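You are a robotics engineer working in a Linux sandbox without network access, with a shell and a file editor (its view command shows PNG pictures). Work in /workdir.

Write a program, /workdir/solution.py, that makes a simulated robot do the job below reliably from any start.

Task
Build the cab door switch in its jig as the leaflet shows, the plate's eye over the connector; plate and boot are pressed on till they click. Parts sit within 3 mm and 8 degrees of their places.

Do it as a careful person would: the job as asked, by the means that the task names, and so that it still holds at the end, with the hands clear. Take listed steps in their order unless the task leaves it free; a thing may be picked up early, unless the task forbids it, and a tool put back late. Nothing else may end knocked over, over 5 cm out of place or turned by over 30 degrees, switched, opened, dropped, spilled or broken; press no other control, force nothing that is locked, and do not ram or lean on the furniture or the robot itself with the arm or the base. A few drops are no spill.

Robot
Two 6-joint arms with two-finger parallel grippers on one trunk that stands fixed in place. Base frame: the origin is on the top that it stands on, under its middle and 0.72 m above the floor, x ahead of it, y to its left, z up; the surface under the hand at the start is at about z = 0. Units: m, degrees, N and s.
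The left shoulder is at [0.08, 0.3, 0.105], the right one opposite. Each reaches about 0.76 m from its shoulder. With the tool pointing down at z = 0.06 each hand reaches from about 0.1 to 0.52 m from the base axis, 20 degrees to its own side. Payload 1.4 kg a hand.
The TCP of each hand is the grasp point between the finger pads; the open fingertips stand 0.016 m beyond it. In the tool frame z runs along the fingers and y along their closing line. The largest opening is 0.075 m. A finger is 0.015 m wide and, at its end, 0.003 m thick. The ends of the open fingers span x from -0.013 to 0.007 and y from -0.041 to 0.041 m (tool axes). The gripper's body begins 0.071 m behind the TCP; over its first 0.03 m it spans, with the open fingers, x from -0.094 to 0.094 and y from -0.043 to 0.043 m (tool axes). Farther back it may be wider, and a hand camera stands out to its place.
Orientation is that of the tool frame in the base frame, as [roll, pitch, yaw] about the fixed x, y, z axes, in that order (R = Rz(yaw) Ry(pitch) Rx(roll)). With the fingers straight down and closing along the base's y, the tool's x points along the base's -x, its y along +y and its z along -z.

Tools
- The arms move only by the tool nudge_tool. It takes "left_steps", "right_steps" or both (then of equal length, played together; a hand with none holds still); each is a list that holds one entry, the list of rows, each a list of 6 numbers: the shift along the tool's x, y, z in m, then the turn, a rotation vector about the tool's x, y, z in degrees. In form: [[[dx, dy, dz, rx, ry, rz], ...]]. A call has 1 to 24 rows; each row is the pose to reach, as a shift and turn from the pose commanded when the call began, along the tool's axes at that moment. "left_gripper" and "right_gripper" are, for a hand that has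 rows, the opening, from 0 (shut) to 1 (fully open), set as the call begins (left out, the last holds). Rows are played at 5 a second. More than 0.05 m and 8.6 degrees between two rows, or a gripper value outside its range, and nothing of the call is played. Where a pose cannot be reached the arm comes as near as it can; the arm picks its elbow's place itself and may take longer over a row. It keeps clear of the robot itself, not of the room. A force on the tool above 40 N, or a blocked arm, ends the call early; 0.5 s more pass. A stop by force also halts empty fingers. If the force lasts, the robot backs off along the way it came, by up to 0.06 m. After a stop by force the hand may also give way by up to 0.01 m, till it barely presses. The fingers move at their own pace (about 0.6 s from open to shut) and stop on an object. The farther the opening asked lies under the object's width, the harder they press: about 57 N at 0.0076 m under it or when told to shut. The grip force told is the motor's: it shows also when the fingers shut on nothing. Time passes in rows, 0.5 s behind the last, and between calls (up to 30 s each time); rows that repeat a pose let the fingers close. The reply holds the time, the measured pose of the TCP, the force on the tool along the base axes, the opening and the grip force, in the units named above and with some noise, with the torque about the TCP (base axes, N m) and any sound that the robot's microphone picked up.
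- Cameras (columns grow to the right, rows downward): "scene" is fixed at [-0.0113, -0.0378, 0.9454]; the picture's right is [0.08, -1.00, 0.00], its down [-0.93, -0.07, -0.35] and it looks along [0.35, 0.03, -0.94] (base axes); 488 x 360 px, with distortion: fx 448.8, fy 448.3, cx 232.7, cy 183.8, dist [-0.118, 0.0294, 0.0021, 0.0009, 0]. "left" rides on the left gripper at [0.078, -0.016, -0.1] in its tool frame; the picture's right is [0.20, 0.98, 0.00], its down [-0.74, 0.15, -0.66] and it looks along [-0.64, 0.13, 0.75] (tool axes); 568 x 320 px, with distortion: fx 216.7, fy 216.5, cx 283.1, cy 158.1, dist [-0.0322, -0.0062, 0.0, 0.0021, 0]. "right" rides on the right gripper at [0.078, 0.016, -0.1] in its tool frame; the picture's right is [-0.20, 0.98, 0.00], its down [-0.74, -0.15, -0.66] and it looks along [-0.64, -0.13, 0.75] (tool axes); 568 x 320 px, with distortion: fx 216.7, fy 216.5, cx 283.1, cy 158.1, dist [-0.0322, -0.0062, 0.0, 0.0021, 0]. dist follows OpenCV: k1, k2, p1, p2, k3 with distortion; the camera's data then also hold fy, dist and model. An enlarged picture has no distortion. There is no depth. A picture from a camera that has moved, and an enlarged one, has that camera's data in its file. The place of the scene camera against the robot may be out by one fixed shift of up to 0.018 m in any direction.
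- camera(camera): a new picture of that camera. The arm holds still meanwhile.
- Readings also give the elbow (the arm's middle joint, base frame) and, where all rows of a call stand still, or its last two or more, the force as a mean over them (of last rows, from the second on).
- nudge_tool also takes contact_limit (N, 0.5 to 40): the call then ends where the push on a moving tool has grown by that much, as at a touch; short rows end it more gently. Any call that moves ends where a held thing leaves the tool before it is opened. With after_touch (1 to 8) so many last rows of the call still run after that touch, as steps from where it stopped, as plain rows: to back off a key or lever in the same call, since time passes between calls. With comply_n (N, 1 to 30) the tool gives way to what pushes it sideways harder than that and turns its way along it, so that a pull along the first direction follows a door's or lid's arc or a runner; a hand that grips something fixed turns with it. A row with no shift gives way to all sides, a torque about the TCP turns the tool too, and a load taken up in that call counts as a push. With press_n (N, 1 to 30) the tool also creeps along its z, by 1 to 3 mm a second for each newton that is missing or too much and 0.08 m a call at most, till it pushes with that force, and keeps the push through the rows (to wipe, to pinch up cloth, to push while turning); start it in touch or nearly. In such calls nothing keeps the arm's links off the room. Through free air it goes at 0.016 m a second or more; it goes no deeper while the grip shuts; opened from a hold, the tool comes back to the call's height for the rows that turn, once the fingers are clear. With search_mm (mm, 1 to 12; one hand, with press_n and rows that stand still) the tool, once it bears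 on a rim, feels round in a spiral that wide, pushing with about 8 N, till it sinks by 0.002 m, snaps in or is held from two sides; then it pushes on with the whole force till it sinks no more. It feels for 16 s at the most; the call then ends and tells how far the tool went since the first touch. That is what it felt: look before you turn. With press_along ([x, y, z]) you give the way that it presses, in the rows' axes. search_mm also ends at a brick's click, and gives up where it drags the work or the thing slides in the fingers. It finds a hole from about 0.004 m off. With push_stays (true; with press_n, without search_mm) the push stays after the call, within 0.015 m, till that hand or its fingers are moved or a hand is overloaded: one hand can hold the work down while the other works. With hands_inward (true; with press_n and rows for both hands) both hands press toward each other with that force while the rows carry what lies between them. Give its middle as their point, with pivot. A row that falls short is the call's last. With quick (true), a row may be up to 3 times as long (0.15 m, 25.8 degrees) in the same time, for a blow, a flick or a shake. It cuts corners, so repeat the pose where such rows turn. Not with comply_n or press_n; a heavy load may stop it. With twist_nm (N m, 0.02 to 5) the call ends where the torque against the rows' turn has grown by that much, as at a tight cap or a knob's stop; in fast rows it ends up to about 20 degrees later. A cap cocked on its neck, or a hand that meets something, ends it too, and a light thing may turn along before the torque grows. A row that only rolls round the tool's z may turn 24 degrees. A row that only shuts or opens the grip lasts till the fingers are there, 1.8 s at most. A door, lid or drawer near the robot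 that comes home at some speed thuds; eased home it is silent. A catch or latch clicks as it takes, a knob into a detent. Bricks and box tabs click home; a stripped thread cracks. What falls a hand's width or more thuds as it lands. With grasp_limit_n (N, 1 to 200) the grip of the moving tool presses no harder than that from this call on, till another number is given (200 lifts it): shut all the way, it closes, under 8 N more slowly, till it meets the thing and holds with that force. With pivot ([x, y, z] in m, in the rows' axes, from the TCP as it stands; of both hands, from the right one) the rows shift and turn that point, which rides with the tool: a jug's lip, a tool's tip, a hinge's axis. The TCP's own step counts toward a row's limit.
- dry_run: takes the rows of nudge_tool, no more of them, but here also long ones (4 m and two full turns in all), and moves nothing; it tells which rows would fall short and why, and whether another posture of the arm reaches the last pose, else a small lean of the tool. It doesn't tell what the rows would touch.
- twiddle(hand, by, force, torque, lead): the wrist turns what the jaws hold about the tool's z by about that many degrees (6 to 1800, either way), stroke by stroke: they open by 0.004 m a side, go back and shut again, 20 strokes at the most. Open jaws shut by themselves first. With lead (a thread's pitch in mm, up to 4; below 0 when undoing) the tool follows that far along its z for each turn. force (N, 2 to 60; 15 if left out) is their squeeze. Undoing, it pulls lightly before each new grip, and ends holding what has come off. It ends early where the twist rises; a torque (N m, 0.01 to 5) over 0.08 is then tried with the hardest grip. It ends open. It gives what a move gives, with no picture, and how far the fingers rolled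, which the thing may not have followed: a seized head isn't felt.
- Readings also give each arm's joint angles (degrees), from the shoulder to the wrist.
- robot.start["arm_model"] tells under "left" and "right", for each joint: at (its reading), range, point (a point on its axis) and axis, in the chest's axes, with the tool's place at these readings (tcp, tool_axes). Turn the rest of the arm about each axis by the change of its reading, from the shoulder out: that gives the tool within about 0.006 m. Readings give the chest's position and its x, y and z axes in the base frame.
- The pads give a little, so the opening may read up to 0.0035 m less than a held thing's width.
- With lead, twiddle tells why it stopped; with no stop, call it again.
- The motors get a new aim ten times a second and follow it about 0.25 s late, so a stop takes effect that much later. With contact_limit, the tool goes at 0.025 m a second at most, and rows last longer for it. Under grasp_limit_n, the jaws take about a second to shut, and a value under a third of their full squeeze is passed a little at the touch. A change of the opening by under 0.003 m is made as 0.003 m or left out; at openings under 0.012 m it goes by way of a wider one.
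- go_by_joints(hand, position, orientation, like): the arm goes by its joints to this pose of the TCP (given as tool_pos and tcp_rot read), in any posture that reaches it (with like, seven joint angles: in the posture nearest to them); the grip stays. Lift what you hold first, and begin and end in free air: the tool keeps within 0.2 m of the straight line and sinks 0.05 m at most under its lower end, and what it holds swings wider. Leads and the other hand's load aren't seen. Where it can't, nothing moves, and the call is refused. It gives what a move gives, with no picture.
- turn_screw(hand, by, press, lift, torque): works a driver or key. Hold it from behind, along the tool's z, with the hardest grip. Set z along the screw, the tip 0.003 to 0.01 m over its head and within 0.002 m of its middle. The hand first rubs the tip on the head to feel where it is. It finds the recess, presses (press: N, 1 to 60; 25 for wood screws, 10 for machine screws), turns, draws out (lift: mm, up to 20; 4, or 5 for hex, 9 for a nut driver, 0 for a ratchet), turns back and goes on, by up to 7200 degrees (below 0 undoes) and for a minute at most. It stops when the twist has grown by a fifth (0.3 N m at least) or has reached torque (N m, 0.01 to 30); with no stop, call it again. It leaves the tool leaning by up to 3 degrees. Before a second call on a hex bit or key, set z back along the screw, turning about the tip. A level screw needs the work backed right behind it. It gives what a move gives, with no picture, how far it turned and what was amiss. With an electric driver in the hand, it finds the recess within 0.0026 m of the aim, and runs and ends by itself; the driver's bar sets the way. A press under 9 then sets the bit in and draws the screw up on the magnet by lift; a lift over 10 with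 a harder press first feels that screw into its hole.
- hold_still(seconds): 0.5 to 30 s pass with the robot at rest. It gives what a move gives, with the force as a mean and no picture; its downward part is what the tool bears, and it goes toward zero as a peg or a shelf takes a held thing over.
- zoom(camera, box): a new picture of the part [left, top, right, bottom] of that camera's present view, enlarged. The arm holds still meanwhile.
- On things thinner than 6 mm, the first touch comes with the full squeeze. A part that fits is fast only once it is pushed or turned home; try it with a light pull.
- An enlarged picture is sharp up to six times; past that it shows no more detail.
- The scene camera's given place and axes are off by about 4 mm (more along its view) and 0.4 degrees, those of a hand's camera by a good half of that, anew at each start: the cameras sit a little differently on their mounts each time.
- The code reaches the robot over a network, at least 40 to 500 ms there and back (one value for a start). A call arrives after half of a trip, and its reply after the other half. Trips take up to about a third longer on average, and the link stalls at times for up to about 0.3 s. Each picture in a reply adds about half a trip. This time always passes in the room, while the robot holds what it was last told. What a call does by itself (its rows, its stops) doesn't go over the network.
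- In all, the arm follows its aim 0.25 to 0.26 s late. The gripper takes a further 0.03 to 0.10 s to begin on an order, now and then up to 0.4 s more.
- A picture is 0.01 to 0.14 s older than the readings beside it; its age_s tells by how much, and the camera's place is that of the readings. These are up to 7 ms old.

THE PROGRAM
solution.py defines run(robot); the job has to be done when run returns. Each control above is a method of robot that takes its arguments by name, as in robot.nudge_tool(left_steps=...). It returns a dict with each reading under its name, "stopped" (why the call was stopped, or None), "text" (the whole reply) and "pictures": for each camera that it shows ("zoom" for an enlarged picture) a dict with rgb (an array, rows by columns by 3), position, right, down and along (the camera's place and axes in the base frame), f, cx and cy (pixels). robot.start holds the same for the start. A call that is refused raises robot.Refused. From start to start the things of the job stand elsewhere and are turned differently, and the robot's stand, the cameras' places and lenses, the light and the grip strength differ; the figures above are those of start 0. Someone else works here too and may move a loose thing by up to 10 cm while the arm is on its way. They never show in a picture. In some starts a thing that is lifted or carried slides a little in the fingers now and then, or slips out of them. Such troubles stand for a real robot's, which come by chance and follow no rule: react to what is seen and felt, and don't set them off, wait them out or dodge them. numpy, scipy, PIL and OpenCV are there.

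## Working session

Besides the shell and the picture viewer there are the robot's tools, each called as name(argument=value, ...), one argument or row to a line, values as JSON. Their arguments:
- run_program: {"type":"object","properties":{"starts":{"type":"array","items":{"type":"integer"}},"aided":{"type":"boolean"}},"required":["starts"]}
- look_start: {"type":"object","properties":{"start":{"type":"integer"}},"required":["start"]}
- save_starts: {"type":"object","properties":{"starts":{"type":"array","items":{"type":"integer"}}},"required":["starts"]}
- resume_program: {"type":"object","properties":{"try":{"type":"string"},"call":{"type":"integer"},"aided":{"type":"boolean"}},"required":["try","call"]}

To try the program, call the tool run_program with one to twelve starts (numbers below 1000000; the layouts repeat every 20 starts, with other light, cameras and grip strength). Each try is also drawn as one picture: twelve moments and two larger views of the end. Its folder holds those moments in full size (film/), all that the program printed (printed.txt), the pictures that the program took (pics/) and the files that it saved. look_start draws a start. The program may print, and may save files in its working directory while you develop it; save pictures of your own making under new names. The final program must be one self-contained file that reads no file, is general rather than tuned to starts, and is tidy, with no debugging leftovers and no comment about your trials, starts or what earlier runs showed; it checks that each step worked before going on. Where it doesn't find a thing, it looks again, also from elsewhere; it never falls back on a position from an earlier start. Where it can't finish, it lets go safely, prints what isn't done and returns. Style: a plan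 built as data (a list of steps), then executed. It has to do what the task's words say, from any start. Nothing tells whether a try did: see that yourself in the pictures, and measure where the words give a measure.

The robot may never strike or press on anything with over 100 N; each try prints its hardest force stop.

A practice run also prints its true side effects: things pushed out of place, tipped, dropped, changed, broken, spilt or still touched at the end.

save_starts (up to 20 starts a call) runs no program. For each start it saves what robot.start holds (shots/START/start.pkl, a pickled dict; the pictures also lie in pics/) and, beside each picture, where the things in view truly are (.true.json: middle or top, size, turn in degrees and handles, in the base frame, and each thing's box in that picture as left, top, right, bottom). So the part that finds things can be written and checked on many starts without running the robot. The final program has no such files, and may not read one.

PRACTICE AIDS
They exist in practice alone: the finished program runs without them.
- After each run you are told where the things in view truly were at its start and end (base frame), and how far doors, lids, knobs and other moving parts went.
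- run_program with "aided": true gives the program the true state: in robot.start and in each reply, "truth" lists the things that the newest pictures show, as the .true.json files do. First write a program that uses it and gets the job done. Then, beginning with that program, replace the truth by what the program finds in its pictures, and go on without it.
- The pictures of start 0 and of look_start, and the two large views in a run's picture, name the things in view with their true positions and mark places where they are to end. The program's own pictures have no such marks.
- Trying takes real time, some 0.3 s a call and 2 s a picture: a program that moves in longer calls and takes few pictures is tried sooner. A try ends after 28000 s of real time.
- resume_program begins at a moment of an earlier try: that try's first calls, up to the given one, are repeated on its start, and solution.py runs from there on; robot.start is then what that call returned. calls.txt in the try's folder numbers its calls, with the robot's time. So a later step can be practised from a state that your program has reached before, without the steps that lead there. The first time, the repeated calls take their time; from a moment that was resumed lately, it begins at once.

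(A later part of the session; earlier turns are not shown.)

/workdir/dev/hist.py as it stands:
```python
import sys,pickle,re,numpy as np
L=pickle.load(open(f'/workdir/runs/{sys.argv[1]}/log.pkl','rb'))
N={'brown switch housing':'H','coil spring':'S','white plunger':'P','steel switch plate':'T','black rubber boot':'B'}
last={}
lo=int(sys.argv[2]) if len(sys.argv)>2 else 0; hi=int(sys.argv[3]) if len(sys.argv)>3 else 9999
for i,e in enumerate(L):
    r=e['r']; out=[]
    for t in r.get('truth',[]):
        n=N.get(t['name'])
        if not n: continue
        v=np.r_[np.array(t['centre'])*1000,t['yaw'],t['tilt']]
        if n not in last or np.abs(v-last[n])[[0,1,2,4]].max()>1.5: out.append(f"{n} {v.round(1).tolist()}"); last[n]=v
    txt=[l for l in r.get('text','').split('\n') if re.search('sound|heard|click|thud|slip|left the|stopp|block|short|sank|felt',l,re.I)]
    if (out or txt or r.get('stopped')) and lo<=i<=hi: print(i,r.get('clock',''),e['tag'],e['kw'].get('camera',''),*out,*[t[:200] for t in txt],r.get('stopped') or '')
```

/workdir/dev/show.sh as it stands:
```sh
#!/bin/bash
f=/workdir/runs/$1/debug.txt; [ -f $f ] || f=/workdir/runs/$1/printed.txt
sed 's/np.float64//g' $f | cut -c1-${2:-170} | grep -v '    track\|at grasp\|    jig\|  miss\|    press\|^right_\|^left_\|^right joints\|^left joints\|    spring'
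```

```bash
cd /workdir; bash dev/show.sh 035_start253 170 | sed -n '/INJECTED/,$p' | uniq | head -50; python3 dev/hist.py 035_start253 60 400 | cut -c1-120; echo; bash dev/show.sh 035_start256 170 | sed -n '/INJECTED drop of boot/,$p' | uniq | head -60; python3 dev/hist.py 035_start256 300 700 | cut -c1-120 | grep ' B '
```

```text
  INJECTED drop of housing [208.  17.  39.]
  the housing has slipped out of the fingers
  watch 0.71 [ 235. -128.  159.] 40
  fit housing 0.2 442 [(0.0), (0.0)] [ 0.7  1.7  0.8  0.8 -2.1  1.2]
  watch 0.71 [ 235. -128.  159.] 40
  fit housing 0.19 445 [(0.0), (0.0)] [ 0.7  1.6  0.6  0.1 -2.   1.3]
sits housing None False
  candidates housing []
  candidates housing [(0.29, [201.0, -54.0, 36.0], 172)]
  candidates housing []
  candidates housing [(0.28, [201.0, -54.0, 36.0], 172)]
  candidates housing [(0.28, [198.0, -56.0, 1.0], 2)]
  candidates housing [(0.33, [201.0, -45.0, 14.0], 89), (0.28, [198.0, -56.0, 1.0], 2)]
  candidates housing []
  candidates housing [(0.28, [212.0, -62.0, 2.0], 4)]
  candidates housing [(0.35, [213.0, -64.0, 38.0], 176), (0.33, [201.0, -53.0, 36.0], 177)]
  candidates housing []
  candidates housing [(0.2, [212.0, -62.0, 2.0], 4), (0.19, [198.0, -56.0, 1.0], 2)]
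  candidates housing [(0.26, [201.0, -53.0, 36.0], 177), (0.23, [213.0, -64.0, 38.0], 176)]
  candidates housing []
  the housing is nowhere to be seen
  watch 0.71 [ 235. -128.  159.] 40
  fit housing 0.19 442 [(0.0), (0.0)] [ 0.7  1.8  0.8  1.2 -2.   1.3]
  watch 0.71 [ 235. -128.  159.] 40
  fit housing 0.2 444 [(0.0), (0.0)] [ 0.6  1.7  0.8  0.7 -1.9  1.5]
sits housing None False
  candidates housing []
  candidates housing [(0.31, [202.0, -54.0, 35.0], 172)]
  candidates housing []
  candidates housing [(0.31, [202.0, -54.0, 35.0], 172)]
  candidates housing [(0.28, [202.0, -59.0, -1.0], 4)]
  candidates housing [(0.28, [202.0, -59.0, -1.0], 4), (0.0, [207.0, -61.0, 14.0], 93)]
  candidates housing []
  candidates housing [(0.26, [211.0, -64.0, 2.0], 3), (0.25, [199.0, -52.0, -0.0], 3)]
  candidates housing [(0.35, [213.0, -64.0, 38.0], 176), (0.32, [201.0, -53.0, 35.0], 177)]
  candidates housing []
  candidates housing [(0.21, [211.0, -64.0, 2.0], 3), (0.21, [202.0, -59.0, -1.0], 4)]
  candidates housing [(0.26, [201.0, -53.0, 35.0], 177), (0.25, [213.0, -64.0, 38.0], 176)]
  candidates housing []
  the housing is nowhere to be seen
  watch 0.71 [ 235. -128.  159.] 40
  fit housing 0.2 443 [(0.0), (0.0)] [ 0.6  1.6  0.5  0.3 -2.   1.5]
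  watch 0.71 [ 235. -128.  159.] 40
  fit housing 0.22 445 [(0.0), (0.0)] [ 0.7  1.7  0.9  0.3 -1.9  1.1]
sits housing None False
  candidates housing []
  candidates housing [(0.3, [202.0, -55.0, 38.0], 172)]
  candidates housing []
  candidates housing [(0.29, [202.0, -55.0, 38.0], 172)]
  candidates housing [(0.27, [202.0, -59.0, -0.0], 5)]
76 144.6 nudge_tool  H [187.0, -75.0, 50.0, 124.0, 0.0] 
78 150.3 nudge_tool  H [198.0, 2.0, 52.0, -153.0, 0.0] 
79 151.6 nudge_tool  H [201.0, -54.0, 17.0, 158.0, 133.0] 

  INJECTED drop of boot [322. -31.  92.]
  the boot has slipped out of the fingers
  watch 0.58 [281. 115. 140.] 40
  fit boot 0.15 199 [(0.0), (0.0)] [ 1.3  0.2 -5.1 -0.4  1.4  0. ]
  watch 0.58 [281. 115. 140.] 40
  fit boot 0.12 314 [(0.0), (0.0)] [-1.1  0.5  1.7  1.5 -1.8  0. ]
sits boot None False
  candidates boot []
  candidates boot [(0.23, [479.0, -22.0, 1.0], 3)]
  candidates boot [(0.37, [471.0, -25.0, 21.0], 179), (0.36, [479.0, -21.0, 13.0], 101)]
  candidates boot []
  candidates boot [(0.23, [479.0, -22.0, 1.0], 3)]
  candidates boot [(0.37, [471.0, -25.0, 21.0], 179), (0.36, [479.0, -21.0, 13.0], 101)]
  candidates boot []
  candidates boot [(0.3, [469.0, -26.0, 19.0], 179), (0.29, [472.0, -22.0, 14.0], 101)]
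  candidates boot []
  candidates boot [(0.44, [471.0, -29.0, 21.0], 179)]
  candidates boot []
  candidates boot [(0.36, [461.0, -20.0, 19.0], 179), (0.26, [476.0, -32.0, 15.0], 100)]
  candidates boot []
  candidates boot [(0.24, [479.0, -22.0, 1.0], 3)]
  candidates boot [(0.4, [471.0, -29.0, 21.0], 179), (0.34, [461.0, -20.0, 19.0], 179)]
  candidates boot []
  the boot is nowhere to be seen
  watch 0.58 [281. 115. 140.] 40
  fit boot 0.14 308 [(0.0), (0.0)] [-1.7  0.3  3.  -0.7 -0.5  0. ]
  watch 0.58 [281. 115. 140.] 40
  fit boot 0.15 199 [(0.0), (0.0)] [ 1.3  0.2 -5.  -0.2  1.3  0. ]
sits boot None False
  candidates boot []
  candidates boot [(0.39, [479.0, -21.0, 13.0], 101), (0.38, [470.0, -25.0, 21.0], 179)]
  candidates boot []
  candidates boot [(0.39, [479.0, -21.0, 13.0], 101), (0.38, [470.0, -25.0, 21.0], 179)]
  candidates boot []
  candidates boot [(0.27, [473.0, -22.0, 13.0], 101)]
  candidates boot []
  candidates boot [(0.44, [471.0, -29.0, 21.0], 179), (0.16, [467.0, -27.0, 16.0], 96)]
  candidates boot []
  candidates boot [(0.15, [468.0, -30.0, 0.0], 1)]
  candidates boot [(0.37, [460.0, -19.0, 20.0], 180), (0.15, [468.0, -30.0, 0.0], 1)]
  candidates boot []
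  candidates boot [(0.19, [468.0, -30.0, 0.0], 1)]
  candidates boot [(0.38, [471.0, -29.0, 21.0], 179), (0.33, [460.0, -19.0, 20.0], 180)]
  candidates boot []
  the boot is nowhere to be seen
  watch 0.58 [281. 115. 140.] 40
  fit boot 0.15 200 [(0.0), (0.0)] [ 1.3  0.  -5.  -0.2  1.4 -0. ]
  watch 0.58 [281. 115. 140.] 40
  fit boot 0.12 309 [(0.0), (0.0)] [-1.7  0.3  3.2 -0.4 -0.6  0. ]
sits boot None False
  candidates boot []
  candidates boot [(0.38, [471.0, -25.0, 20.0], 179)]
  candidates boot []
  candidates boot [(0.23, [294.0, 116.0, 24.0], 101)]
  candidates boot []
  candidates boot [(0.38, [471.0, -25.0, 20.0], 179), (0.14, [294.0, 116.0, 24.0], 101)]
  candidates boot []
  candidates boot [(0.27, [473.0, -21.0, 14.0], 101)]
  candidates boot []
  candidates boot [(0.48, [471.0, -29.0, 21.0], 179)]
327 481.5 nudge_tool  B [384.0, -10.0, 45.0, -51.0, 0.0] 
329 483.0 nudge_tool  B [352.0, -20.0, 76.0, -52.0, 1.0] 
330 484.2 nudge_tool  B [463.0, -25.0, 11.0, -141.0, 180.0] 
```

```bash
cd /workdir; ls; wc -l src/*.py; cat dev/mk.sh; cat src/g_bench.py
```

```text
__pycache__
dev
pics
runs
shots
solution.py
src
start0
tmp
    99 src/a_geometry.py
   122 src/b_shapes.py
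   235 src/c_fit.py
   221 src/d_parts.py
   324 src/e_arm.py
   204 src/f_find.py
   355 src/g_bench.py
   582 src/h_job.py
    55 src/i_plan.py
  2197 total
#!/bin/bash
# mk.sh [extra files]: dev build with recorder
cd /workdir; cat src/[a-y]_*.py "$@" dev/rec.py > solution.py; python3 -m py_compile solution.py && wc -l solution.py


# ---------------------------------------------------------------- the bench: where things are

STATIONS = [(side, 0.25, y, 90) for side in (1, -1) for y in (0.28, 0.17, 0.06)]
MORE_STATIONS = [(side, x, y, heading) for side in (1, -1)
                 for x, y, heading in ((0.22, 0.1, 45), (0.22, 0.22, 130), (0.2, 0.26, 20), (0.2, 0.04, 115))]
DETOURS = sorted((np.array([-back, 0, up]) for back in (0, 0.015, 0.03, 0.06) for up in np.arange(0, 0.08, 0.01)),
                 key=lambda shift: shift[2] - 1.5 * shift[0])
NUDGES = np.array(list(itertools.product(range(-3, 3), range(-2, 3), range(3)))) * 0.02
BULGES = [np.zeros(3)] + [turn(k * np.pi / 4 * Z) @ (size * X) for size in (0.04, 0.08, 0.13) for k in range(8)]
SLANTS = [np.zeros(3)] + [turn(k * np.pi / 4 * Z) @ (size * X) for size in (0.4, 0.8, 1.5) for k in range(8)]
NEIGHBOURS = sorted(np.array(list(itertools.product((-CELL, 0, CELL), (-CELL, 0, CELL), [0]))), key=np.linalg.norm)
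LEVELS = (0.01, 0.024, 0.048)
OFFSET_SPREAD = np.array([1.0, 0.9, 1.2, 3.0, 1.6, 2.8]) * DEG


class Bench:
    """The two arms and what they have seen of the bench."""

    def __init__(self, robot):
        self.arms = [Arm(robot, "right"), Arm(robot, "left")]
        self.jig = None
        self.walls = [(TRUNK, np.eye(4))]
        self.boards = []
        self.loose = {}       # the loose parts' poses on the bench
        self.built = {}       # the fitted parts' poses in the jig
        self.pictures = []
        self.let_downs = []   # places where a close look did not show the part

    def other(self, arm):
        return self.arms[arm is self.arms[0]]

    # Keeping clear

    def fixtures(self, but=None):
        jig = [] if self.jig is None else [(JIG, self.jig)]
        return jig + self.boards + [(part.shape, self.jig @ T) for part, T in self.built.items() if part is not but]

    def things(self, but=None):
        return self.fixtures(but) + [(part.shape, T) for part, T in self.loose.items() if part is not but]

    def fixture_gap(self, points):
        return np.min([shape.gap_to(apply(inv(T), points)) for shape, T in self.fixtures()], axis=0)

    @staticmethod
    def gaps(tool, opening, things, load=NO_POINTS):
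        """How far the hand, with the points of its load, stays from each thing."""
        opening = round(opening / MM)
        points, back = apply(tool, np.vstack([hand_points(opening), load])), inv(tool)
        return np.array([min(shape.gap_to(apply(inv(T), points)).min(),
                             hand_shape(opening).gap_to(apply(back @ T, shape.corners)).min()) for shape, T in things])

    def effort(self, arm, tool, opening, but=None, others=None, margin=0.005):
        """Grows as a pose strains the arm or brings it near anything; the other arm is parked unless its balls are given."""
        joints = arm.joints_for(tool)
        if joints is None:
            return np.inf
        near = [(shape, T) for shape, T in self.things(but) if np.linalg.norm(T[:3, 3] - tool[:3, 3]) < 0.2]
        hand = apply(tool, hand_points(round(opening / MM)))
        levers = np.linalg.norm(hand - tool[:3, 3], axis=1)
        shares = [*self.gaps(tool, opening, near) / margin, *self.gaps(tool, opening, self.walls) / 0.02,
                  (hand[:, 2] / (0.002 + 0.08 * levers))[levers > 0.03].min(),
                  *arm.room(joints, opening, others or [self.other(arm).parked_balls]) / ROOM]
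        mishaps = sum(np.abs(difference(tool, other) / STEP).max() < 14 for other in arm.mishaps)
        return arm.strain(joints) + 0.05 * joints[5] ** 2 + 4 * shortfall(shares) + mishaps

    def vantage(self, arm, tools, points, but):
        """An easy pose from which the points show: one of these, the first ones for choice, or one close by."""
        best, blockers = (np.inf, tools[0]), [(shape, T, -MM) for shape, T in self.things(but)]
        options = [(12 * np.linalg.norm(shift) + 0.15 * k, shifted(tool, shift)) for k, tool in enumerate(tools) for shift in NUDGES]
        for extra, tool in sorted(options, key=first):
            if extra < best[0] - 0.15:
                cost = extra + self.effort(arm, tool, 0.075, margin=0.018) + 3 * arm.unseen(tool, points, blockers)
                best = min(best, (cost, tool), key=first)
        return best[1]

    # Moving about

    def swerves(self, arm, poses, seeds, opening):
        """A straight way and ways bowed aside; those that should keep the robot clear of itself come first."""
        other = self.other(arm)
        balls, options = [other.balls(other.joints)], []
        for bulge in BULGES:
            way = [shifted(T, np.sin(a) * bulge) for T, a in zip(poses, np.linspace(0, np.pi, len(poses)))]
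            rooms = np.array([arm.room(arm.nearest(T, joints), opening, balls) for T, joints in zip(way, seeds)])
            lack = shortfall((rooms - np.minimum(rooms[[0, -1]].min(axis=0) - ROOM, 0)) / ROOM)
            if not bulge.any() and lack < 0.1:
                yield way
            else:
                lack += 0.3 * shortfall([self.gaps(T, opening, self.walls).min() / 0.02 for T in way[1::2]])
                options.append((lack + 3 * np.linalg.norm(bulge), way))
        yield from (way for _, way in sorted(options, key=first)[:8])

    def raised(self, poses, opening, load):
        """The poses of a way, moved so that the hand and its load stay above and off everything known."""
        floor = 0.04 if len(load) else 0.055 if self.loose else 0.105
        obstacles, detours = self.things() + self.walls, []
        for T in poses:
            lift = max(floor - apply(T, np.vstack([hand_points(round(opening / MM)), load]))[:, 2].min(), 0) * Z
            shifts = DETOURS if T[0, 3] > 0.18 else [shift for shift in DETOURS if shift[0] == 0]
            clear = (shift for shift in shifts if self.gaps(shifted(T, lift + shift), opening, obstacles, load).min() > 0.014)
            detours.append(np.abs(lift + next(clear, 0.03 * Z)))
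        return [shifted(T, shift) for T, shift in zip(poses, maximum_filter1d(np.array(detours), 5, axis=0) * [-1, 1, 1])]

    def route(self, arm, goal, opening, *onward):
        """Joint angles on a safe way to the goal, and straight on to further poses, that the robot agrees to; or None."""
        last, start, end = arm.nearest(goal), arm.tool[:3, 3], goal[:3, 3]
        count = int(max(np.linalg.norm(end - start) / 0.026, np.abs(last - arm.joints).max() / (6 * DEG))) + 2
        seeds = np.linspace(arm.joints, last, count)
        straight = [pose(place, arm.tool_at(joints)[:3, :3]) for place, joints in zip(np.linspace(start, end, count), seeds)]
        for way in self.swerves(arm, straight, seeds, opening):
            way = self.raised(way, opening, arm.load)
            path = arm.line(way[0], arm.joints) + [arm.nearest(T, joints) for T, joints in zip(way[1:], seeds[1:])]
            path += arm.line(goal, path[-1])[:-1] + [arm.nearest(goal, last)]
            for tool in onward:
                path += arm.line(tool, path[-1])
            objection = arm.objection(path)
            if objection is None:
                return path
            if "no clear posture" in objection:
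                break
        return None

    def gets_to(self, arm, goal, opening=None):
        """Takes a hand to a pose; tells whether it got there."""
        arm.fix = arm.shift
        for _ in range(2):
            path = self.route(arm, goal, max(arm.opening, opening or 0))
            if path is None:
                break
            arm.land(path[-1], by=path[:-1], opening=opening)
            if np.linalg.norm(difference(arm.tool, arm.tool_at(path[-1]))[:3]) < 0.02:
                return True
            if arm.reply["stopped"]:
                break
        arm.mishaps.append(goal)
        return False

    def travel(self, arm, goal, opening=None):
        if not self.gets_to(arm, goal, opening):
            raise Trouble(f"the {arm.side} hand was held up on its way")

    def lift(self, arm, height):
        """Raises a hand, on a slant where it would else come too near the robot itself."""
        other = self.other(arm)

        def cost(slant):
            tools = [shifted(arm.tool, share * height * (Z + slant)) for share in (0.4, 1)]
            rooms = [arm.room(arm.nearest(T, arm.joints), arm.opening, [other.balls(other.joints)]) / ROOM for T in tools]
            gaps = [self.gaps(T, arm.opening, self.things() + self.walls, arm.load).min() / 0.005 for T in tools]
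            return np.linalg.norm(slant) + 3 * shortfall(rooms) + 0.3 * shortfall(gaps)
        for slant in sorted(SLANTS, key=cost)[:10]:
            path = arm.line(shifted(arm.tool, height * (Z + slant)), arm.joints, 0.006)
            if arm.objection(path) is None:
                if slant.any(): print('  slant',slant.round(2))
                arm.follow(path)
                return

    def go_and_look(self, arm, tools, points=NO_POINTS, part=None):
        """Takes a hand to an easy pose near one of these, to see the points of a part; the other hand is parked."""
        self.park(self.other(arm))
        if not any(self.gets_to(arm, self.vantage(arm, tools, points, part), 0.075) for _ in range(4)):
            raise Trouble(f"the {arm.side} hand finds no place to look from")

    def park(self, arm):
        arm.fix = arm.shift
        if np.abs(difference(arm.tool_at(arm.nearest(arm.parked)), arm.tool) / STEP).max() > 15:
            self.travel(arm, arm.parked)

    # The jig, and the arms' errors as it shows them

    def sight_jig(self, arm, joints, view):
        fit = fit_fixture(JIG, view, self.jig, 0.06)
        if fit.score > 0.6 and fit.seen > 150:
            arm.sightings.append((joints, inv(view.camera) @ fit.pose, fit.information))
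            self.calibrate()

    def calibrate(self):
        """Finds the jig's pose and the arms' errors that agree best with all sightings.

        The errors leave each hand's place at its starting posture nearly as it is read.
        """
        def unpack(x):
            errors = x[4:].reshape(2, 9)
            return pose(x[:3] * MM, turn(x[3] * DEG * Z)), errors[:, :6] * DEG, errors[:, 6:] * MM
        noise = np.diag((np.repeat([0.7, 0.3], 3) * STEP) ** 2)
        seen = [(k, arm, joints, arm.mount @ jig, np.linalg.cholesky(np.linalg.inv(noise + np.linalg.inv(information))).T)
                for k, arm in enumerate(self.arms) for joints, jig, information in arm.sightings]

        def misfit(x):
            place, offsets, shifts = unpack(x)
            errors = [weights @ difference(shifted(arm.forward(joints + offsets[k]) @ jig, shifts[k]), place)
                      for k, arm, joints, jig, weights in seen]
            at_home = [shifts[k] + (arm.forward(arm.zero + offsets[k]) - arm.home)[:3, 3] for k, arm in enumerate(self.arms)]
            return np.concatenate([*errors, *offsets / OFFSET_SPREAD, *np.divide(at_home, 2.5 * MM), x[2:3] / 0.3])
        start = np.r_[self.jig[:2, 3] / MM, 0, bearing(self.jig[:3, 0]) / DEG,
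                      *[np.r_[arm.offsets / DEG, arm.shift[:3, 3] / MM] for arm in self.arms]]
        self.jig, offsets, shifts = unpack(least_squares(misfit, start, loss="soft_l1", f_scale=2.0, max_nfev=12).x)
        for k, arm in enumerate(self.arms):
            arm.offsets = offsets[k]
            arm.shift = arm.fix = pose(shifts[k])

    # Looking over the bench

    def views(self, since=0):
        """The pictures of the bench, one by one, with their cameras placed as is now known."""
        for arm, joints, picture in self.pictures[since:]:
            tool = arm.shift @ arm.forward(joints + arm.offsets)
            yield View(picture, tool @ arm.mount, [(hand_shape(75), tool, 2 * MM)] + [(shape, T, 0) for shape, T in self.walls]
                       + [(part.shape, self.jig @ T, 2 * MM) for part, T in self.built.items()])

    def sweep(self, side, x, y, heading):
        """Takes a hand to a station and pictures the band of bench before its fingers."""
        arm = self.arms[side > 0]
        self.park(self.other(arm))
        if not self.gets_to(arm, pose([x, y * side, 0.135], hand_axes(-side * heading * DEG)), 0.075):
            return
        arm.knows_fingers = arm.knows_fingers or arm.find_own_fingers()
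        height, width = arm.lens["rgb"].shape[:2]
        for left in (0.04, 0.46):
            view = arm.picture([left * width, 0, (left + 0.5) * width, 0.5 * height])
            self.pictures.append((arm, arm.joints, view.picture))

    def find_jig(self):
        for arm in self.arms:
            arm.glide(pose([0.24, *arm.tool[1:3, 3]], arm.tool[:3, :3]), 0.028)
        for stations in (STATIONS, MORE_STATIONS):
            for station in stations:
                self.sweep(*station)
            self.jig = find_fixture(JIG, self.views(), GREEN, 0.04, 0.1)
            if self.jig is not None:
                return
        raise Trouble("the jig is nowhere to be seen")

    def learn_arms(self):
        """Sights the jig from several sides with each hand, and then places the walls and the kit board."""
        for (arm, joints, _), view in zip(self.pictures, self.views()):
            if view.inside(view.project(self.jig[:3, 3]), 20):
                self.sight_jig(arm, joints, view)
        self.walls[1:] = find_leaflets(self.views(), self.jig)
        for arm in self.arms:
            for swing, height in ((50, 0.125), (-10, 0.085), (-75, 0.11)):
                R = hand_axes(bearing(self.jig[:3, 3] - arm.base) - arm.sign * swing * DEG)
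                self.go_and_look(arm, [pose(self.jig[:3, 3] + 0.02 * R[:, 0] + height * Z, R)])
                view = arm.look_at(apply(self.jig, JIG.corners), 0.025)
                self.pictures.append((arm, arm.joints, view.picture))
                self.sight_jig(arm, arm.joints, view)
        if min(len(arm.sightings) for arm in self.arms) < 2:
            raise Trouble("the jig could not be made out well enough")
        del self.walls[1:]
        self.walls += find_leaflets(self.views(), self.jig)
        board = find_fixture(BOARD, self.views(), SLATE, 0.06, 0.16)
        self.boards = [] if board is None else [(BOARD, board)]

    def spot(self, part, view, rests, cells):
        """What may be the part in these squares of bench, or on top of the things that stand in front of them."""
        cells, grid = np.reshape(cells, (-1, 3)), slides(0.6 * CELL)[::37]
        raised = [cell for level in LEVELS for cell in cells + (view.eye - cells) * level / view.eye[2]
                  if np.any((self.fixture_gap(cell + grid - 0.004 * Z) < 0) & (self.fixture_gap(cell + grid + 0.004 * Z) > 0))]
        return self.weighed(part, detect(part, view, rests, cells) + detect(part, view, rests, raised))

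    def weighed(self, part, rated):
        """The ratings, less where the part would hang in the air or lie inside something, or the jig's lettering looks like a coil."""
        def soundness(T):
            points = apply(T, np.vstack([part.shape.inner, part.shape.corners]))
            gaps = self.fixture_gap(points)
            lettering = part is SPRING and LETTERING.gap_to(apply(inv(self.jig) @ T, [part.shape.middle]))[0] < 0.012
            support = np.interp(min(gaps.min(), points[:, 2].min()), [0.005, 0.012], [1, 0.5])
            return (gaps > -0.0015).mean() * support * (0.55 if lettering else 1)
        return [(value * soundness(T), T) for value, T in rated]

    def verdict(self, part, found, since):
        """The rating and the pose of the likeliest find by all the pictures; less where a close look has not shown it."""
        rated = [(value - 0.2 * sum(other is part and alike(part, T, place, 0.02, 180) for other, place in self.let_downs), T)
                 for value, T in self.weighed(part, cross_check(part, self.views(since), found))]
        print('  candidates',part.name,[(round(float(v),2),(T[:3,3]/MM).round().tolist(),round(angle(T[:3,2],Z)/DEG)) for v,T in distinct(part,rated,2)])
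        return max(rated + [(0.0, None)], key=first)

    def find_lying(self, part, since=0):
        """The likeliest find of the part anywhere in the pictures; other ways of lying are tried when the usual one fails."""
        found = []
        for rests in ([part.rests] if part is SPRING else [part.rests[:1], part.rests[1:]]):
            found += [hit for view in self.views(since) for hit in self.spot(part, view, rests, busy_cells(part, view))]
            best = self.verdict(part, found, since)
            if best[0] > SURE:
                break
        return best

    def find_leaning(self, part, since, near):
        """The likeliest find of the part leaning at any angle on something near a place."""
        views = [(view, np.reshape(busy_cells(part, view), (-1, 3))) for view in self.views(since)]
        found, best = [], (0.0, None)
        for cell in np.add(near * [1, 1, 0], NEIGHBOURS):
            space = cell + slides(0.03)[::53] + 0.02 * Z
            sights = [(view.open_to(space).mean() ** 2 * view.scale(cell), view) for view, busy in views
                      if np.any(np.linalg.norm(busy - cell, axis=1) < CELL) and view.open_to(space).mean() > 0.5]
            for _, view in sorted(sights, key=first)[::-1][:2]:
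                if best[0] < SURE:
                    found += self.spot(part, view, part.leanings, [cell])
                    best = self.verdict(part, found, since)
        return best

    def bare_spots(self):
        """The places on the bench round which the newest pictures show nothing."""
        spots = np.array(list(itertools.product(np.arange(0.14, 0.37, 0.025), np.arange(-0.3, 0.31, 0.025), [0])))
        for shape, T in self.things() + self.walls:
            spots = spots[shape.gap_to(apply(inv(T), spots + 0.005 * Z)) > 0.05]
        disc = slides(0.045)[::17]
        disc, bare = disc[np.linalg.norm(disc, axis=1) < 0.045], np.zeros(len(spots), bool)
        for view in self.views():
            for k, spot in enumerate(spots):
                area = (spot + disc)[view.open_to(spot + disc)]
                if len(area) > 0.85 * len(disc):
                    bare[k] = pick_pixels(view.corners[:, :, None], view.project(area)).max() < 0.002
        return spots[bare]

    def find_parts(self):
        for part in PARTS:
            value, T = self.find_lying(part)
            if value > LIKELY:
                self.loose[part] = T

    def look_round(self, part, near):
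        """Pictures the bench round a place from two sides."""
        arm, near = self.arms[int(near[1] > 0)], near * [1, 1, 0]
        area = near + slides(0.05)[::97] + 0.01 * Z
        self.park(self.other(arm))
        for swing in (55, -35):
            R = hand_axes(bearing(near - arm.base) - arm.sign * swing * DEG)
            if self.gets_to(arm, self.vantage(arm, [pose(near + 0.04 * R[:, 0] + 0.125 * Z, R)], area, part), 0.075):
                self.pictures.append((arm, arm.joints, arm.look_at(area, 0.025).picture))

    def comb(self, part, near, stations, since):
        """Sweeps from one station after another, the nearest first, and gives the likeliest find."""
        for station in sorted(stations, key=lambda s: (s[0] * near[1] < 0, abs(s[0] * (s[2] + 0.03) - near[1]))):
            self.sweep(*station)
            best = self.find_lying(part, len(self.pictures) - 2)
            if best[0] > SURE:
                return best
        best = self.find_lying(part, since)
        return best if best[0] > SURE else max(best, self.find_leaning(part, since, near), key=first)

    def search(self, part, near):
        """Looks afresh for a part: round a place, and then over the whole bench."""
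        since = len(self.pictures)
        if on_bench(near):
            self.look_round(part, near)
        value, T = self.find_lying(part, since)
        for stations, enough in ((STATIONS, SURE), (MORE_STATIONS, LIKELY)):
            if value <= enough:
                value, T = self.comb(part, near, stations, since)
        if value <= LIKELY:
            raise Lost(f"the {part.name} is nowhere to be seen")
        self.loose[part] = T
```

```bash
cd /workdir; cat src/d_parts.py; cat src/i_plan.py
```

```text
# ---------------------------------------------------------------- the jig, the parts and the hand

def jig_shape():
    """Origin under the middle of the base, x towards the pocket's narrow end."""
    s = Shape(2.5)
    s.block((-60, 60), (-36.15, 36.15), (0, 9.8))
    for x, y in itertools.product((-51.35, 51.35), (-27.2, 27.2)):
        s.lathe([(4, 9.8), (4, 13.3)], x, y)
    outer, mouth = rectangle((-28.85, 34.05), (-24, 24)), rectangle((-20.95, 26.15), (-16, 16))
    for outline, z in ((outer, 9.8), (outer, 25), (mouth, 25), (rectangle((-19.45, 24.65), (-14.5, 14.5)), 23.3)):
        s.loop(outline, z)
    for k in range(4):
        s.line((*outer[k], 9.8), (*outer[k], 25))
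        s.solid([(*corner, z) for corner in (outer[k], outer[k - 1], mouth[k], mouth[k - 1]) for z in (9.8, 25)])
    for k in (-1, 1):
        s.line((24.65, k * 9.7, 22.7), (10.1, k * 9.7, 22.7), (10.1, k * 14.5, 22.7))
    return s


def lettering_shape():
    """The strip of the jig's base that bears its name."""
    s = Shape()
    s.block((-28, 28), (-34, -27), (9, 11), edges=False)
    return s


def housing_shape():
    """Origin under the bore, x towards the connector."""
    s = Shape()
    s.block((-13.85, 13.85), (-13.85, 13.85), (0, 35.8))
    s.block((13.85, 29.7), (-8.9, 8.9), (0.2, 18.3))
    s.ring(9.55, 35.8)
    s.ring(8.3, 34.4)
    s.line(*[(29.7, y, z) for y, z in ((-7.3, 1.8), (7.3, 1.8), (7.3, 16.7), (-7.3, 16.7), (-7.3, 1.8))])
    return s


def spring_shape():
    s = Shape(1.0)
    s.lathe([(6.8, 0.5), (6.8, 24.6)])
    return s


def plunger_shape():
    s = Shape(1.0)
    s.lathe([(4.2, 0), (4.2, 6.5)])
    s.lathe([(8.1, 6.5), (8.1, 10.1)])
    s.lathe([(6, 10.1), (6, 28.3), (5.6, 29.6), (4.7, 30.6), (3.4, 31)])
    return s


def plate_shape():
    """Origin on the underside in the middle of the collar, x towards the eye."""
    s = Shape(1.3)
    for radius, z, x in ((3.1, 0, 42.3), (3.1, 2, 42.3), (6.55, 0, 0), (6.55, 7.1, 0)):
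        s.ring(radius, z, x)
    s.marks = len(s.edges)
    nose = [(42.3 + 11.15 * np.cos(a), 11.15 * np.sin(a)) for a in np.linspace(-78, 78, 9) * DEG]
    body = [nose[-1], (14, 16.65), (-17.1, 16.65), (-17.1, -16.65), (14, -16.65), nose[0]]
    s.solid([(x, y, z) for x, y in body + nose for z in (0, 2)])
    for z in (0, 2):
        s.line(*[(x, y, z) for x, y in body])
        s.ring(11.15, z, 42.3, arc=(-78, 78))
    s.lathe([(9, 2), (9, 5.5), (7.6, 7.1)])
    for k in (-1, 1):
        s.line(*[(x, k * 17.05, z) for x, z in ((-9, 0), (-9, -9.4), (9, -9.4), (9, 0))])
        s.block((-9, 9), (k * 15.5, k * 17.05), (-9.4, 0), edges=False)
    return s


def boot_shape():
    s = Shape(1.0)
    s.ring(9.4, 0)
    s.marks = len(s.edges)
    s.lathe([(12.9, 0), (12.9, 8), (12.2, 11.2), (10, 14.8)])
    s.lathe([(10, 14.8), (10.5, 15.8), (7.4, 21.6), (6, 22)])
    return s


def board_shape():
    """The black kit board, which parts may lean or stand on."""
    s = Shape(2.5)
    s.block((-55, 55), (-30, 30), (0, 10))
    s.block((-47, 7), (-9, 9), (10, 22))
    s.lathe([(4, 10), (4, 20)], 36, -14)
    return s


def leaflet_shape(length):
    """A leaning sheet with its foot along the y axis."""
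    s = Shape()
    s.solid([(x, y, z) for y in (-length / 2, length / 2) for x, z in ((0, -20), (0, 0), (130, 265), (190, -20))])
    return s


def trunk_shape():
    """The camera post, the arms' feet and the bounds of the work to either side, in the base frame."""
    s = Shape()
    s.block((-300, 900), (-900, -435), (0, 900), edges=False)
    s.block((-300, 900), (480, 900), (0, 900), edges=False)
    s.post([(58, 0), (58, 35), (42, 70)])
    s.solid([(x + dx, y, z) for x, z in ((5, 70), (-230, 600)) for dx, y in rectangle((-28, 28), (-24, 24))])
    for y in (-300, 300):
        s.block((20, 100), (y - 95, y + 95), (0, 6), edges=False)
        s.post([(45, 0), (45, 120)], 70, y)
    return s


@lru_cache(maxsize=None)
def hand_shape(opening):
    """The hand in the tool frame, with the fingers this many mm apart."""
    s = Shape()
    for k in (-1, 1):
        def at(*corners):
            return [(x, k * (opening / 2 + 0.2 + y), z) for x, y, z in corners]
        s.line(*at((5.6, 2.75, 15), (5.95, 7.3, -11.5), (5.8, 23.5, -50)))
        s.line(*at((5.6, 0.2, 15.7), (5.6, 2.2, 15.7)))
        knee = [(5.8, 0, -11.5), (5.8, 7.2, -11.5), (-41, 1.5, -11.5), (-41, 6, -11.5)]
        s.solid(at(*knee, (5.5, 0, 15.7), (5.5, 2.5, 15.7), (-5, 0, 15.7), (-5, 2.5, 15.7)))
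        s.solid(at(*knee, *[(x, y, z) for x in (5.7, -95) for y in (3, 23.4) for z in (-53, -71)]))
    s.block((-95, 18), (-45, 45), (-101, -62), edges=False)
    s.block((-95, -10), (-32, 32), (-200, -101), edges=False)
    return s


@lru_cache(maxsize=None)
def hand_points(opening):
    """Points all over the hand, the camera and the wrist, in the tool frame."""
    fingers = [(x, k * (opening / 2 + y), z)
               for z, far, thick in ((16, -5, 3), (11, -12, 4), (6, -18, 5), (0, -26, 6), (-11, -41, 8), (-30, -65, 15), (-53, -95, 24))
               for x in np.linspace(6, far, 4) for y in (0, thick) for k in (-1, 1)]
    body = itertools.product((-95, -55, -20, 18), (-45, 0, 45), (-65, -101))
    camera = [(x, y, z) for x, z in ((95, -86), (111, -104), (80, -132), (62, -114)) for y in (-37, 37)]
    wrist = itertools.product((-95, -10), (-32, 32), (-150, -200))
    return np.array([*fingers, *body, *camera, *wrist]) * MM


@dataclass
class Look:
    """The range of View.colours on a thing, how much of it shows them, and the least contrast of its corners."""
    low: tuple
    high: tuple
    share: float = 1.0
    contrast: float = 0.0

    def holds(self, colours):
        return np.all((colours >= self.low) & (colours <= self.high), axis=-1)


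@dataclass(eq=False)
class Part:
    """Lengths are in m, heights in the part's own frame unless said otherwise."""
    name: str
    shape: Shape
    look: Look
    rests: list       # rotation vectors (degrees) to the ways it lies, the usual way first
    sides: tuple      # the directions in which the pads may close on it; none for a round part
    width: float      # between the pads
    grip: float       # height of the point that the pads take
    squeeze: float    # N
    mouth: float      # its height over the housing's bottom where it begins to enter
    release: float    # ... where it is let go
    spare: float      # how much higher than that it may be let go
    seat: float       # its height when it is home
    push: float = 0   # N with which it is pressed down before it is let go

    @property
    def round(self):
        return not self.sides

    @property
    def leanings(self):
        """Rotation vectors (degrees) to the ways it may lean on something."""
        if self.round:
            return [tilt * Y for tilt in range(15, 181, 15)]
        return [turn(a * Z) @ (tilt * Y) for tilt in range(15, 106, 15)
                for a in np.linspace(0, 2 * np.pi, round(24 * np.sin(tilt * DEG)), endpoint=False)]

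    def gripped(self, opening):
        """The shape as it looks between fingers this far apart; rubber gives."""
        return Squashed(self.shape, np.array([1, min(opening / self.width + 0.015, 1), 1])) if self.look is BLACK else self.shape

    def seen_in(self, view, point):
        return view.filled(point) if self.look is WIRE else view

    def resting(self, rests):
        """All the poses in which it may lie in these ways on the bench, with its middle over the origin."""
        poses = []
        for rest in rests:
            R = turn(np.array(rest) * DEG)
            corners = (self.shape.corners - self.shape.middle) @ R.T
            count = 1 if self.round and abs(R[2, 2]) > 0.99 else int(np.abs(corners[:, :2]).max() / (0.75 * MM))
            for yaw in np.arange(count) * 2 * np.pi / count:
                poses.append(pose(-corners[:, 2].min() * Z, turn(yaw * Z) @ R) @ pose(-self.shape.middle))
        return poses


BROWN = Look((3.5, 0.38, -0.14, 0), (5.3, 1.4, 0.1, 1), 0.65, 0.004)
WIRE = Look((3.6, -0.9, -0.1, 0.016), (6, 0.4, 0.14, 1), 0.9, 0.003)
WHITE = Look((4.6, -0.2, -0.05, 0), (6, 0.38, 0.12, 0.045), 0.75, 0.0005)
STEEL = Look((4.2, -0.3, -0.06, 0), (6, 0.48, 0.14, 1), 0.55, 0.02)
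BLACK = Look((0, -0.25, -0.08, 0), (4.5, 0.28, 0.08, 1), 0.7, 0.005)
SLATE = Look((3.3, -0.3, -0.07, 0), (4.8, 0.33, 0.07, 1))
GREEN = Look((0, -0.5, 0.13, 0), (6, 0.25, 1, 1))

UPRIGHT, UPSIDE_DOWN = (0, 0, 0), (180, 0, 0)
HOUSING = Part("housing", housing_shape(), BROWN, [UPRIGHT, (90, 0, 0), (-90, 0, 0), (0, -90, 0), UPSIDE_DOWN],
               (X, Y), width=0.028, grip=0.028, squeeze=35, mouth=0.013, release=0.0, spare=0.0, seat=0.0, push=4)
SPRING = Part("spring", spring_shape(), WIRE, [UPRIGHT, (0, 90, 0)],
              (), width=0.0136, grip=0.021, squeeze=15, mouth=0.036, release=0.022, spare=0.008, seat=0.006)
PLUNGER = Part("plunger", plunger_shape(), WHITE, [UPRIGHT, (0, 97, 0), UPSIDE_DOWN],
               (), width=0.012, grip=0.024, squeeze=15, mouth=0.033, release=0.026, spare=0.002, seat=0.0245)
PLATE = Part("plate", plate_shape(), STEEL, [(0, 12, 0), (0, -12, 0), (0, 172, 0)],
             (Y,), width=0.034, grip=-0.002, squeeze=45, mouth=0.057, release=0.037, spare=0.0, seat=0.036, push=28)
BOOT = Part("boot", boot_shape(), BLACK, [UPRIGHT, (0, 101, 0), UPSIDE_DOWN],
            (), width=0.026, grip=0.009, squeeze=5, mouth=0.057, release=0.041, spare=0.003, seat=0.038)
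PARTS = [HOUSING, SPRING, PLUNGER, PLATE, BOOT]
JIG, LETTERING, BOARD, TRUNK = jig_shape(), lettering_shape(), board_shape(), trunk_shape()
POCKET = pose([-0.0054, 0, 0.012])


# ---------------------------------------------------------------- the plan

PLAN = [
    ("find the jig", Job.find_jig),
    ("measure the arms against the jig", Job.learn_arms),
    ("find the parts", Job.find_parts),
    ("put the housing into the pocket", Job.install, HOUSING),
    ("put the spring into the bore", Job.install, SPRING),
    ("put the plunger on the spring", Job.install, PLUNGER),
    ("put the plate on, its eye over the connector", Job.install, PLATE),
    ("press the plate till it clicks", Job.press_home, PLATE, 0.023, 0.002),
    ("put the boot on", Job.install, BOOT),
    ("press the boot till it clicks", Job.press_home, BOOT, 0.0, 0.022),
    ("take the hands away", Job.stand_clear),
]
ATTEMPTS = 10


def attempt(robot, action, *arguments):
    """Runs an action, and gives the trouble that ended it, if any: its own, a refusal, or a fit that broke down."""
    try:
        action(*arguments)
    except (Trouble, robot.Refused, ValueError, IndexError, cv2.error) as trouble:
        print('' if isinstance(trouble,Trouble) else 'EXCEPTION '+__import__('traceback').format_exc()[-900:],end='')
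        print(f"  {trouble}")
        return trouble
    return None


def carry_out(robot, job, action, arguments):
    """Runs a step till it works, freeing the hands after each trouble; tells whether it worked."""
    used = 0
    while used < ATTEMPTS:
        trouble = attempt(robot, action, job, *arguments)
        if trouble is None:
            return True
        used += getattr(trouble, "attempts", 1)
        for _ in range(3):
            trouble = trouble and attempt(robot, job.recover, trouble)
        attempt(robot, job.unload)
    return False


def run(robot):
    np.set_printoptions(suppress=True,linewidth=200)
    job = Job(robot)
    for index, (label, action, *arguments) in enumerate(PLAN):
        print(label, job.arms[0].reply["clock"], job.arms[1].reply["clock"])
        if not carry_out(robot, job, action, arguments):
            attempt(robot, job.stand_clear)
            print("Not done: " + "; ".join(step[0] for step in PLAN[index:]) + ".")
            return
    print("The switch is built.")
```

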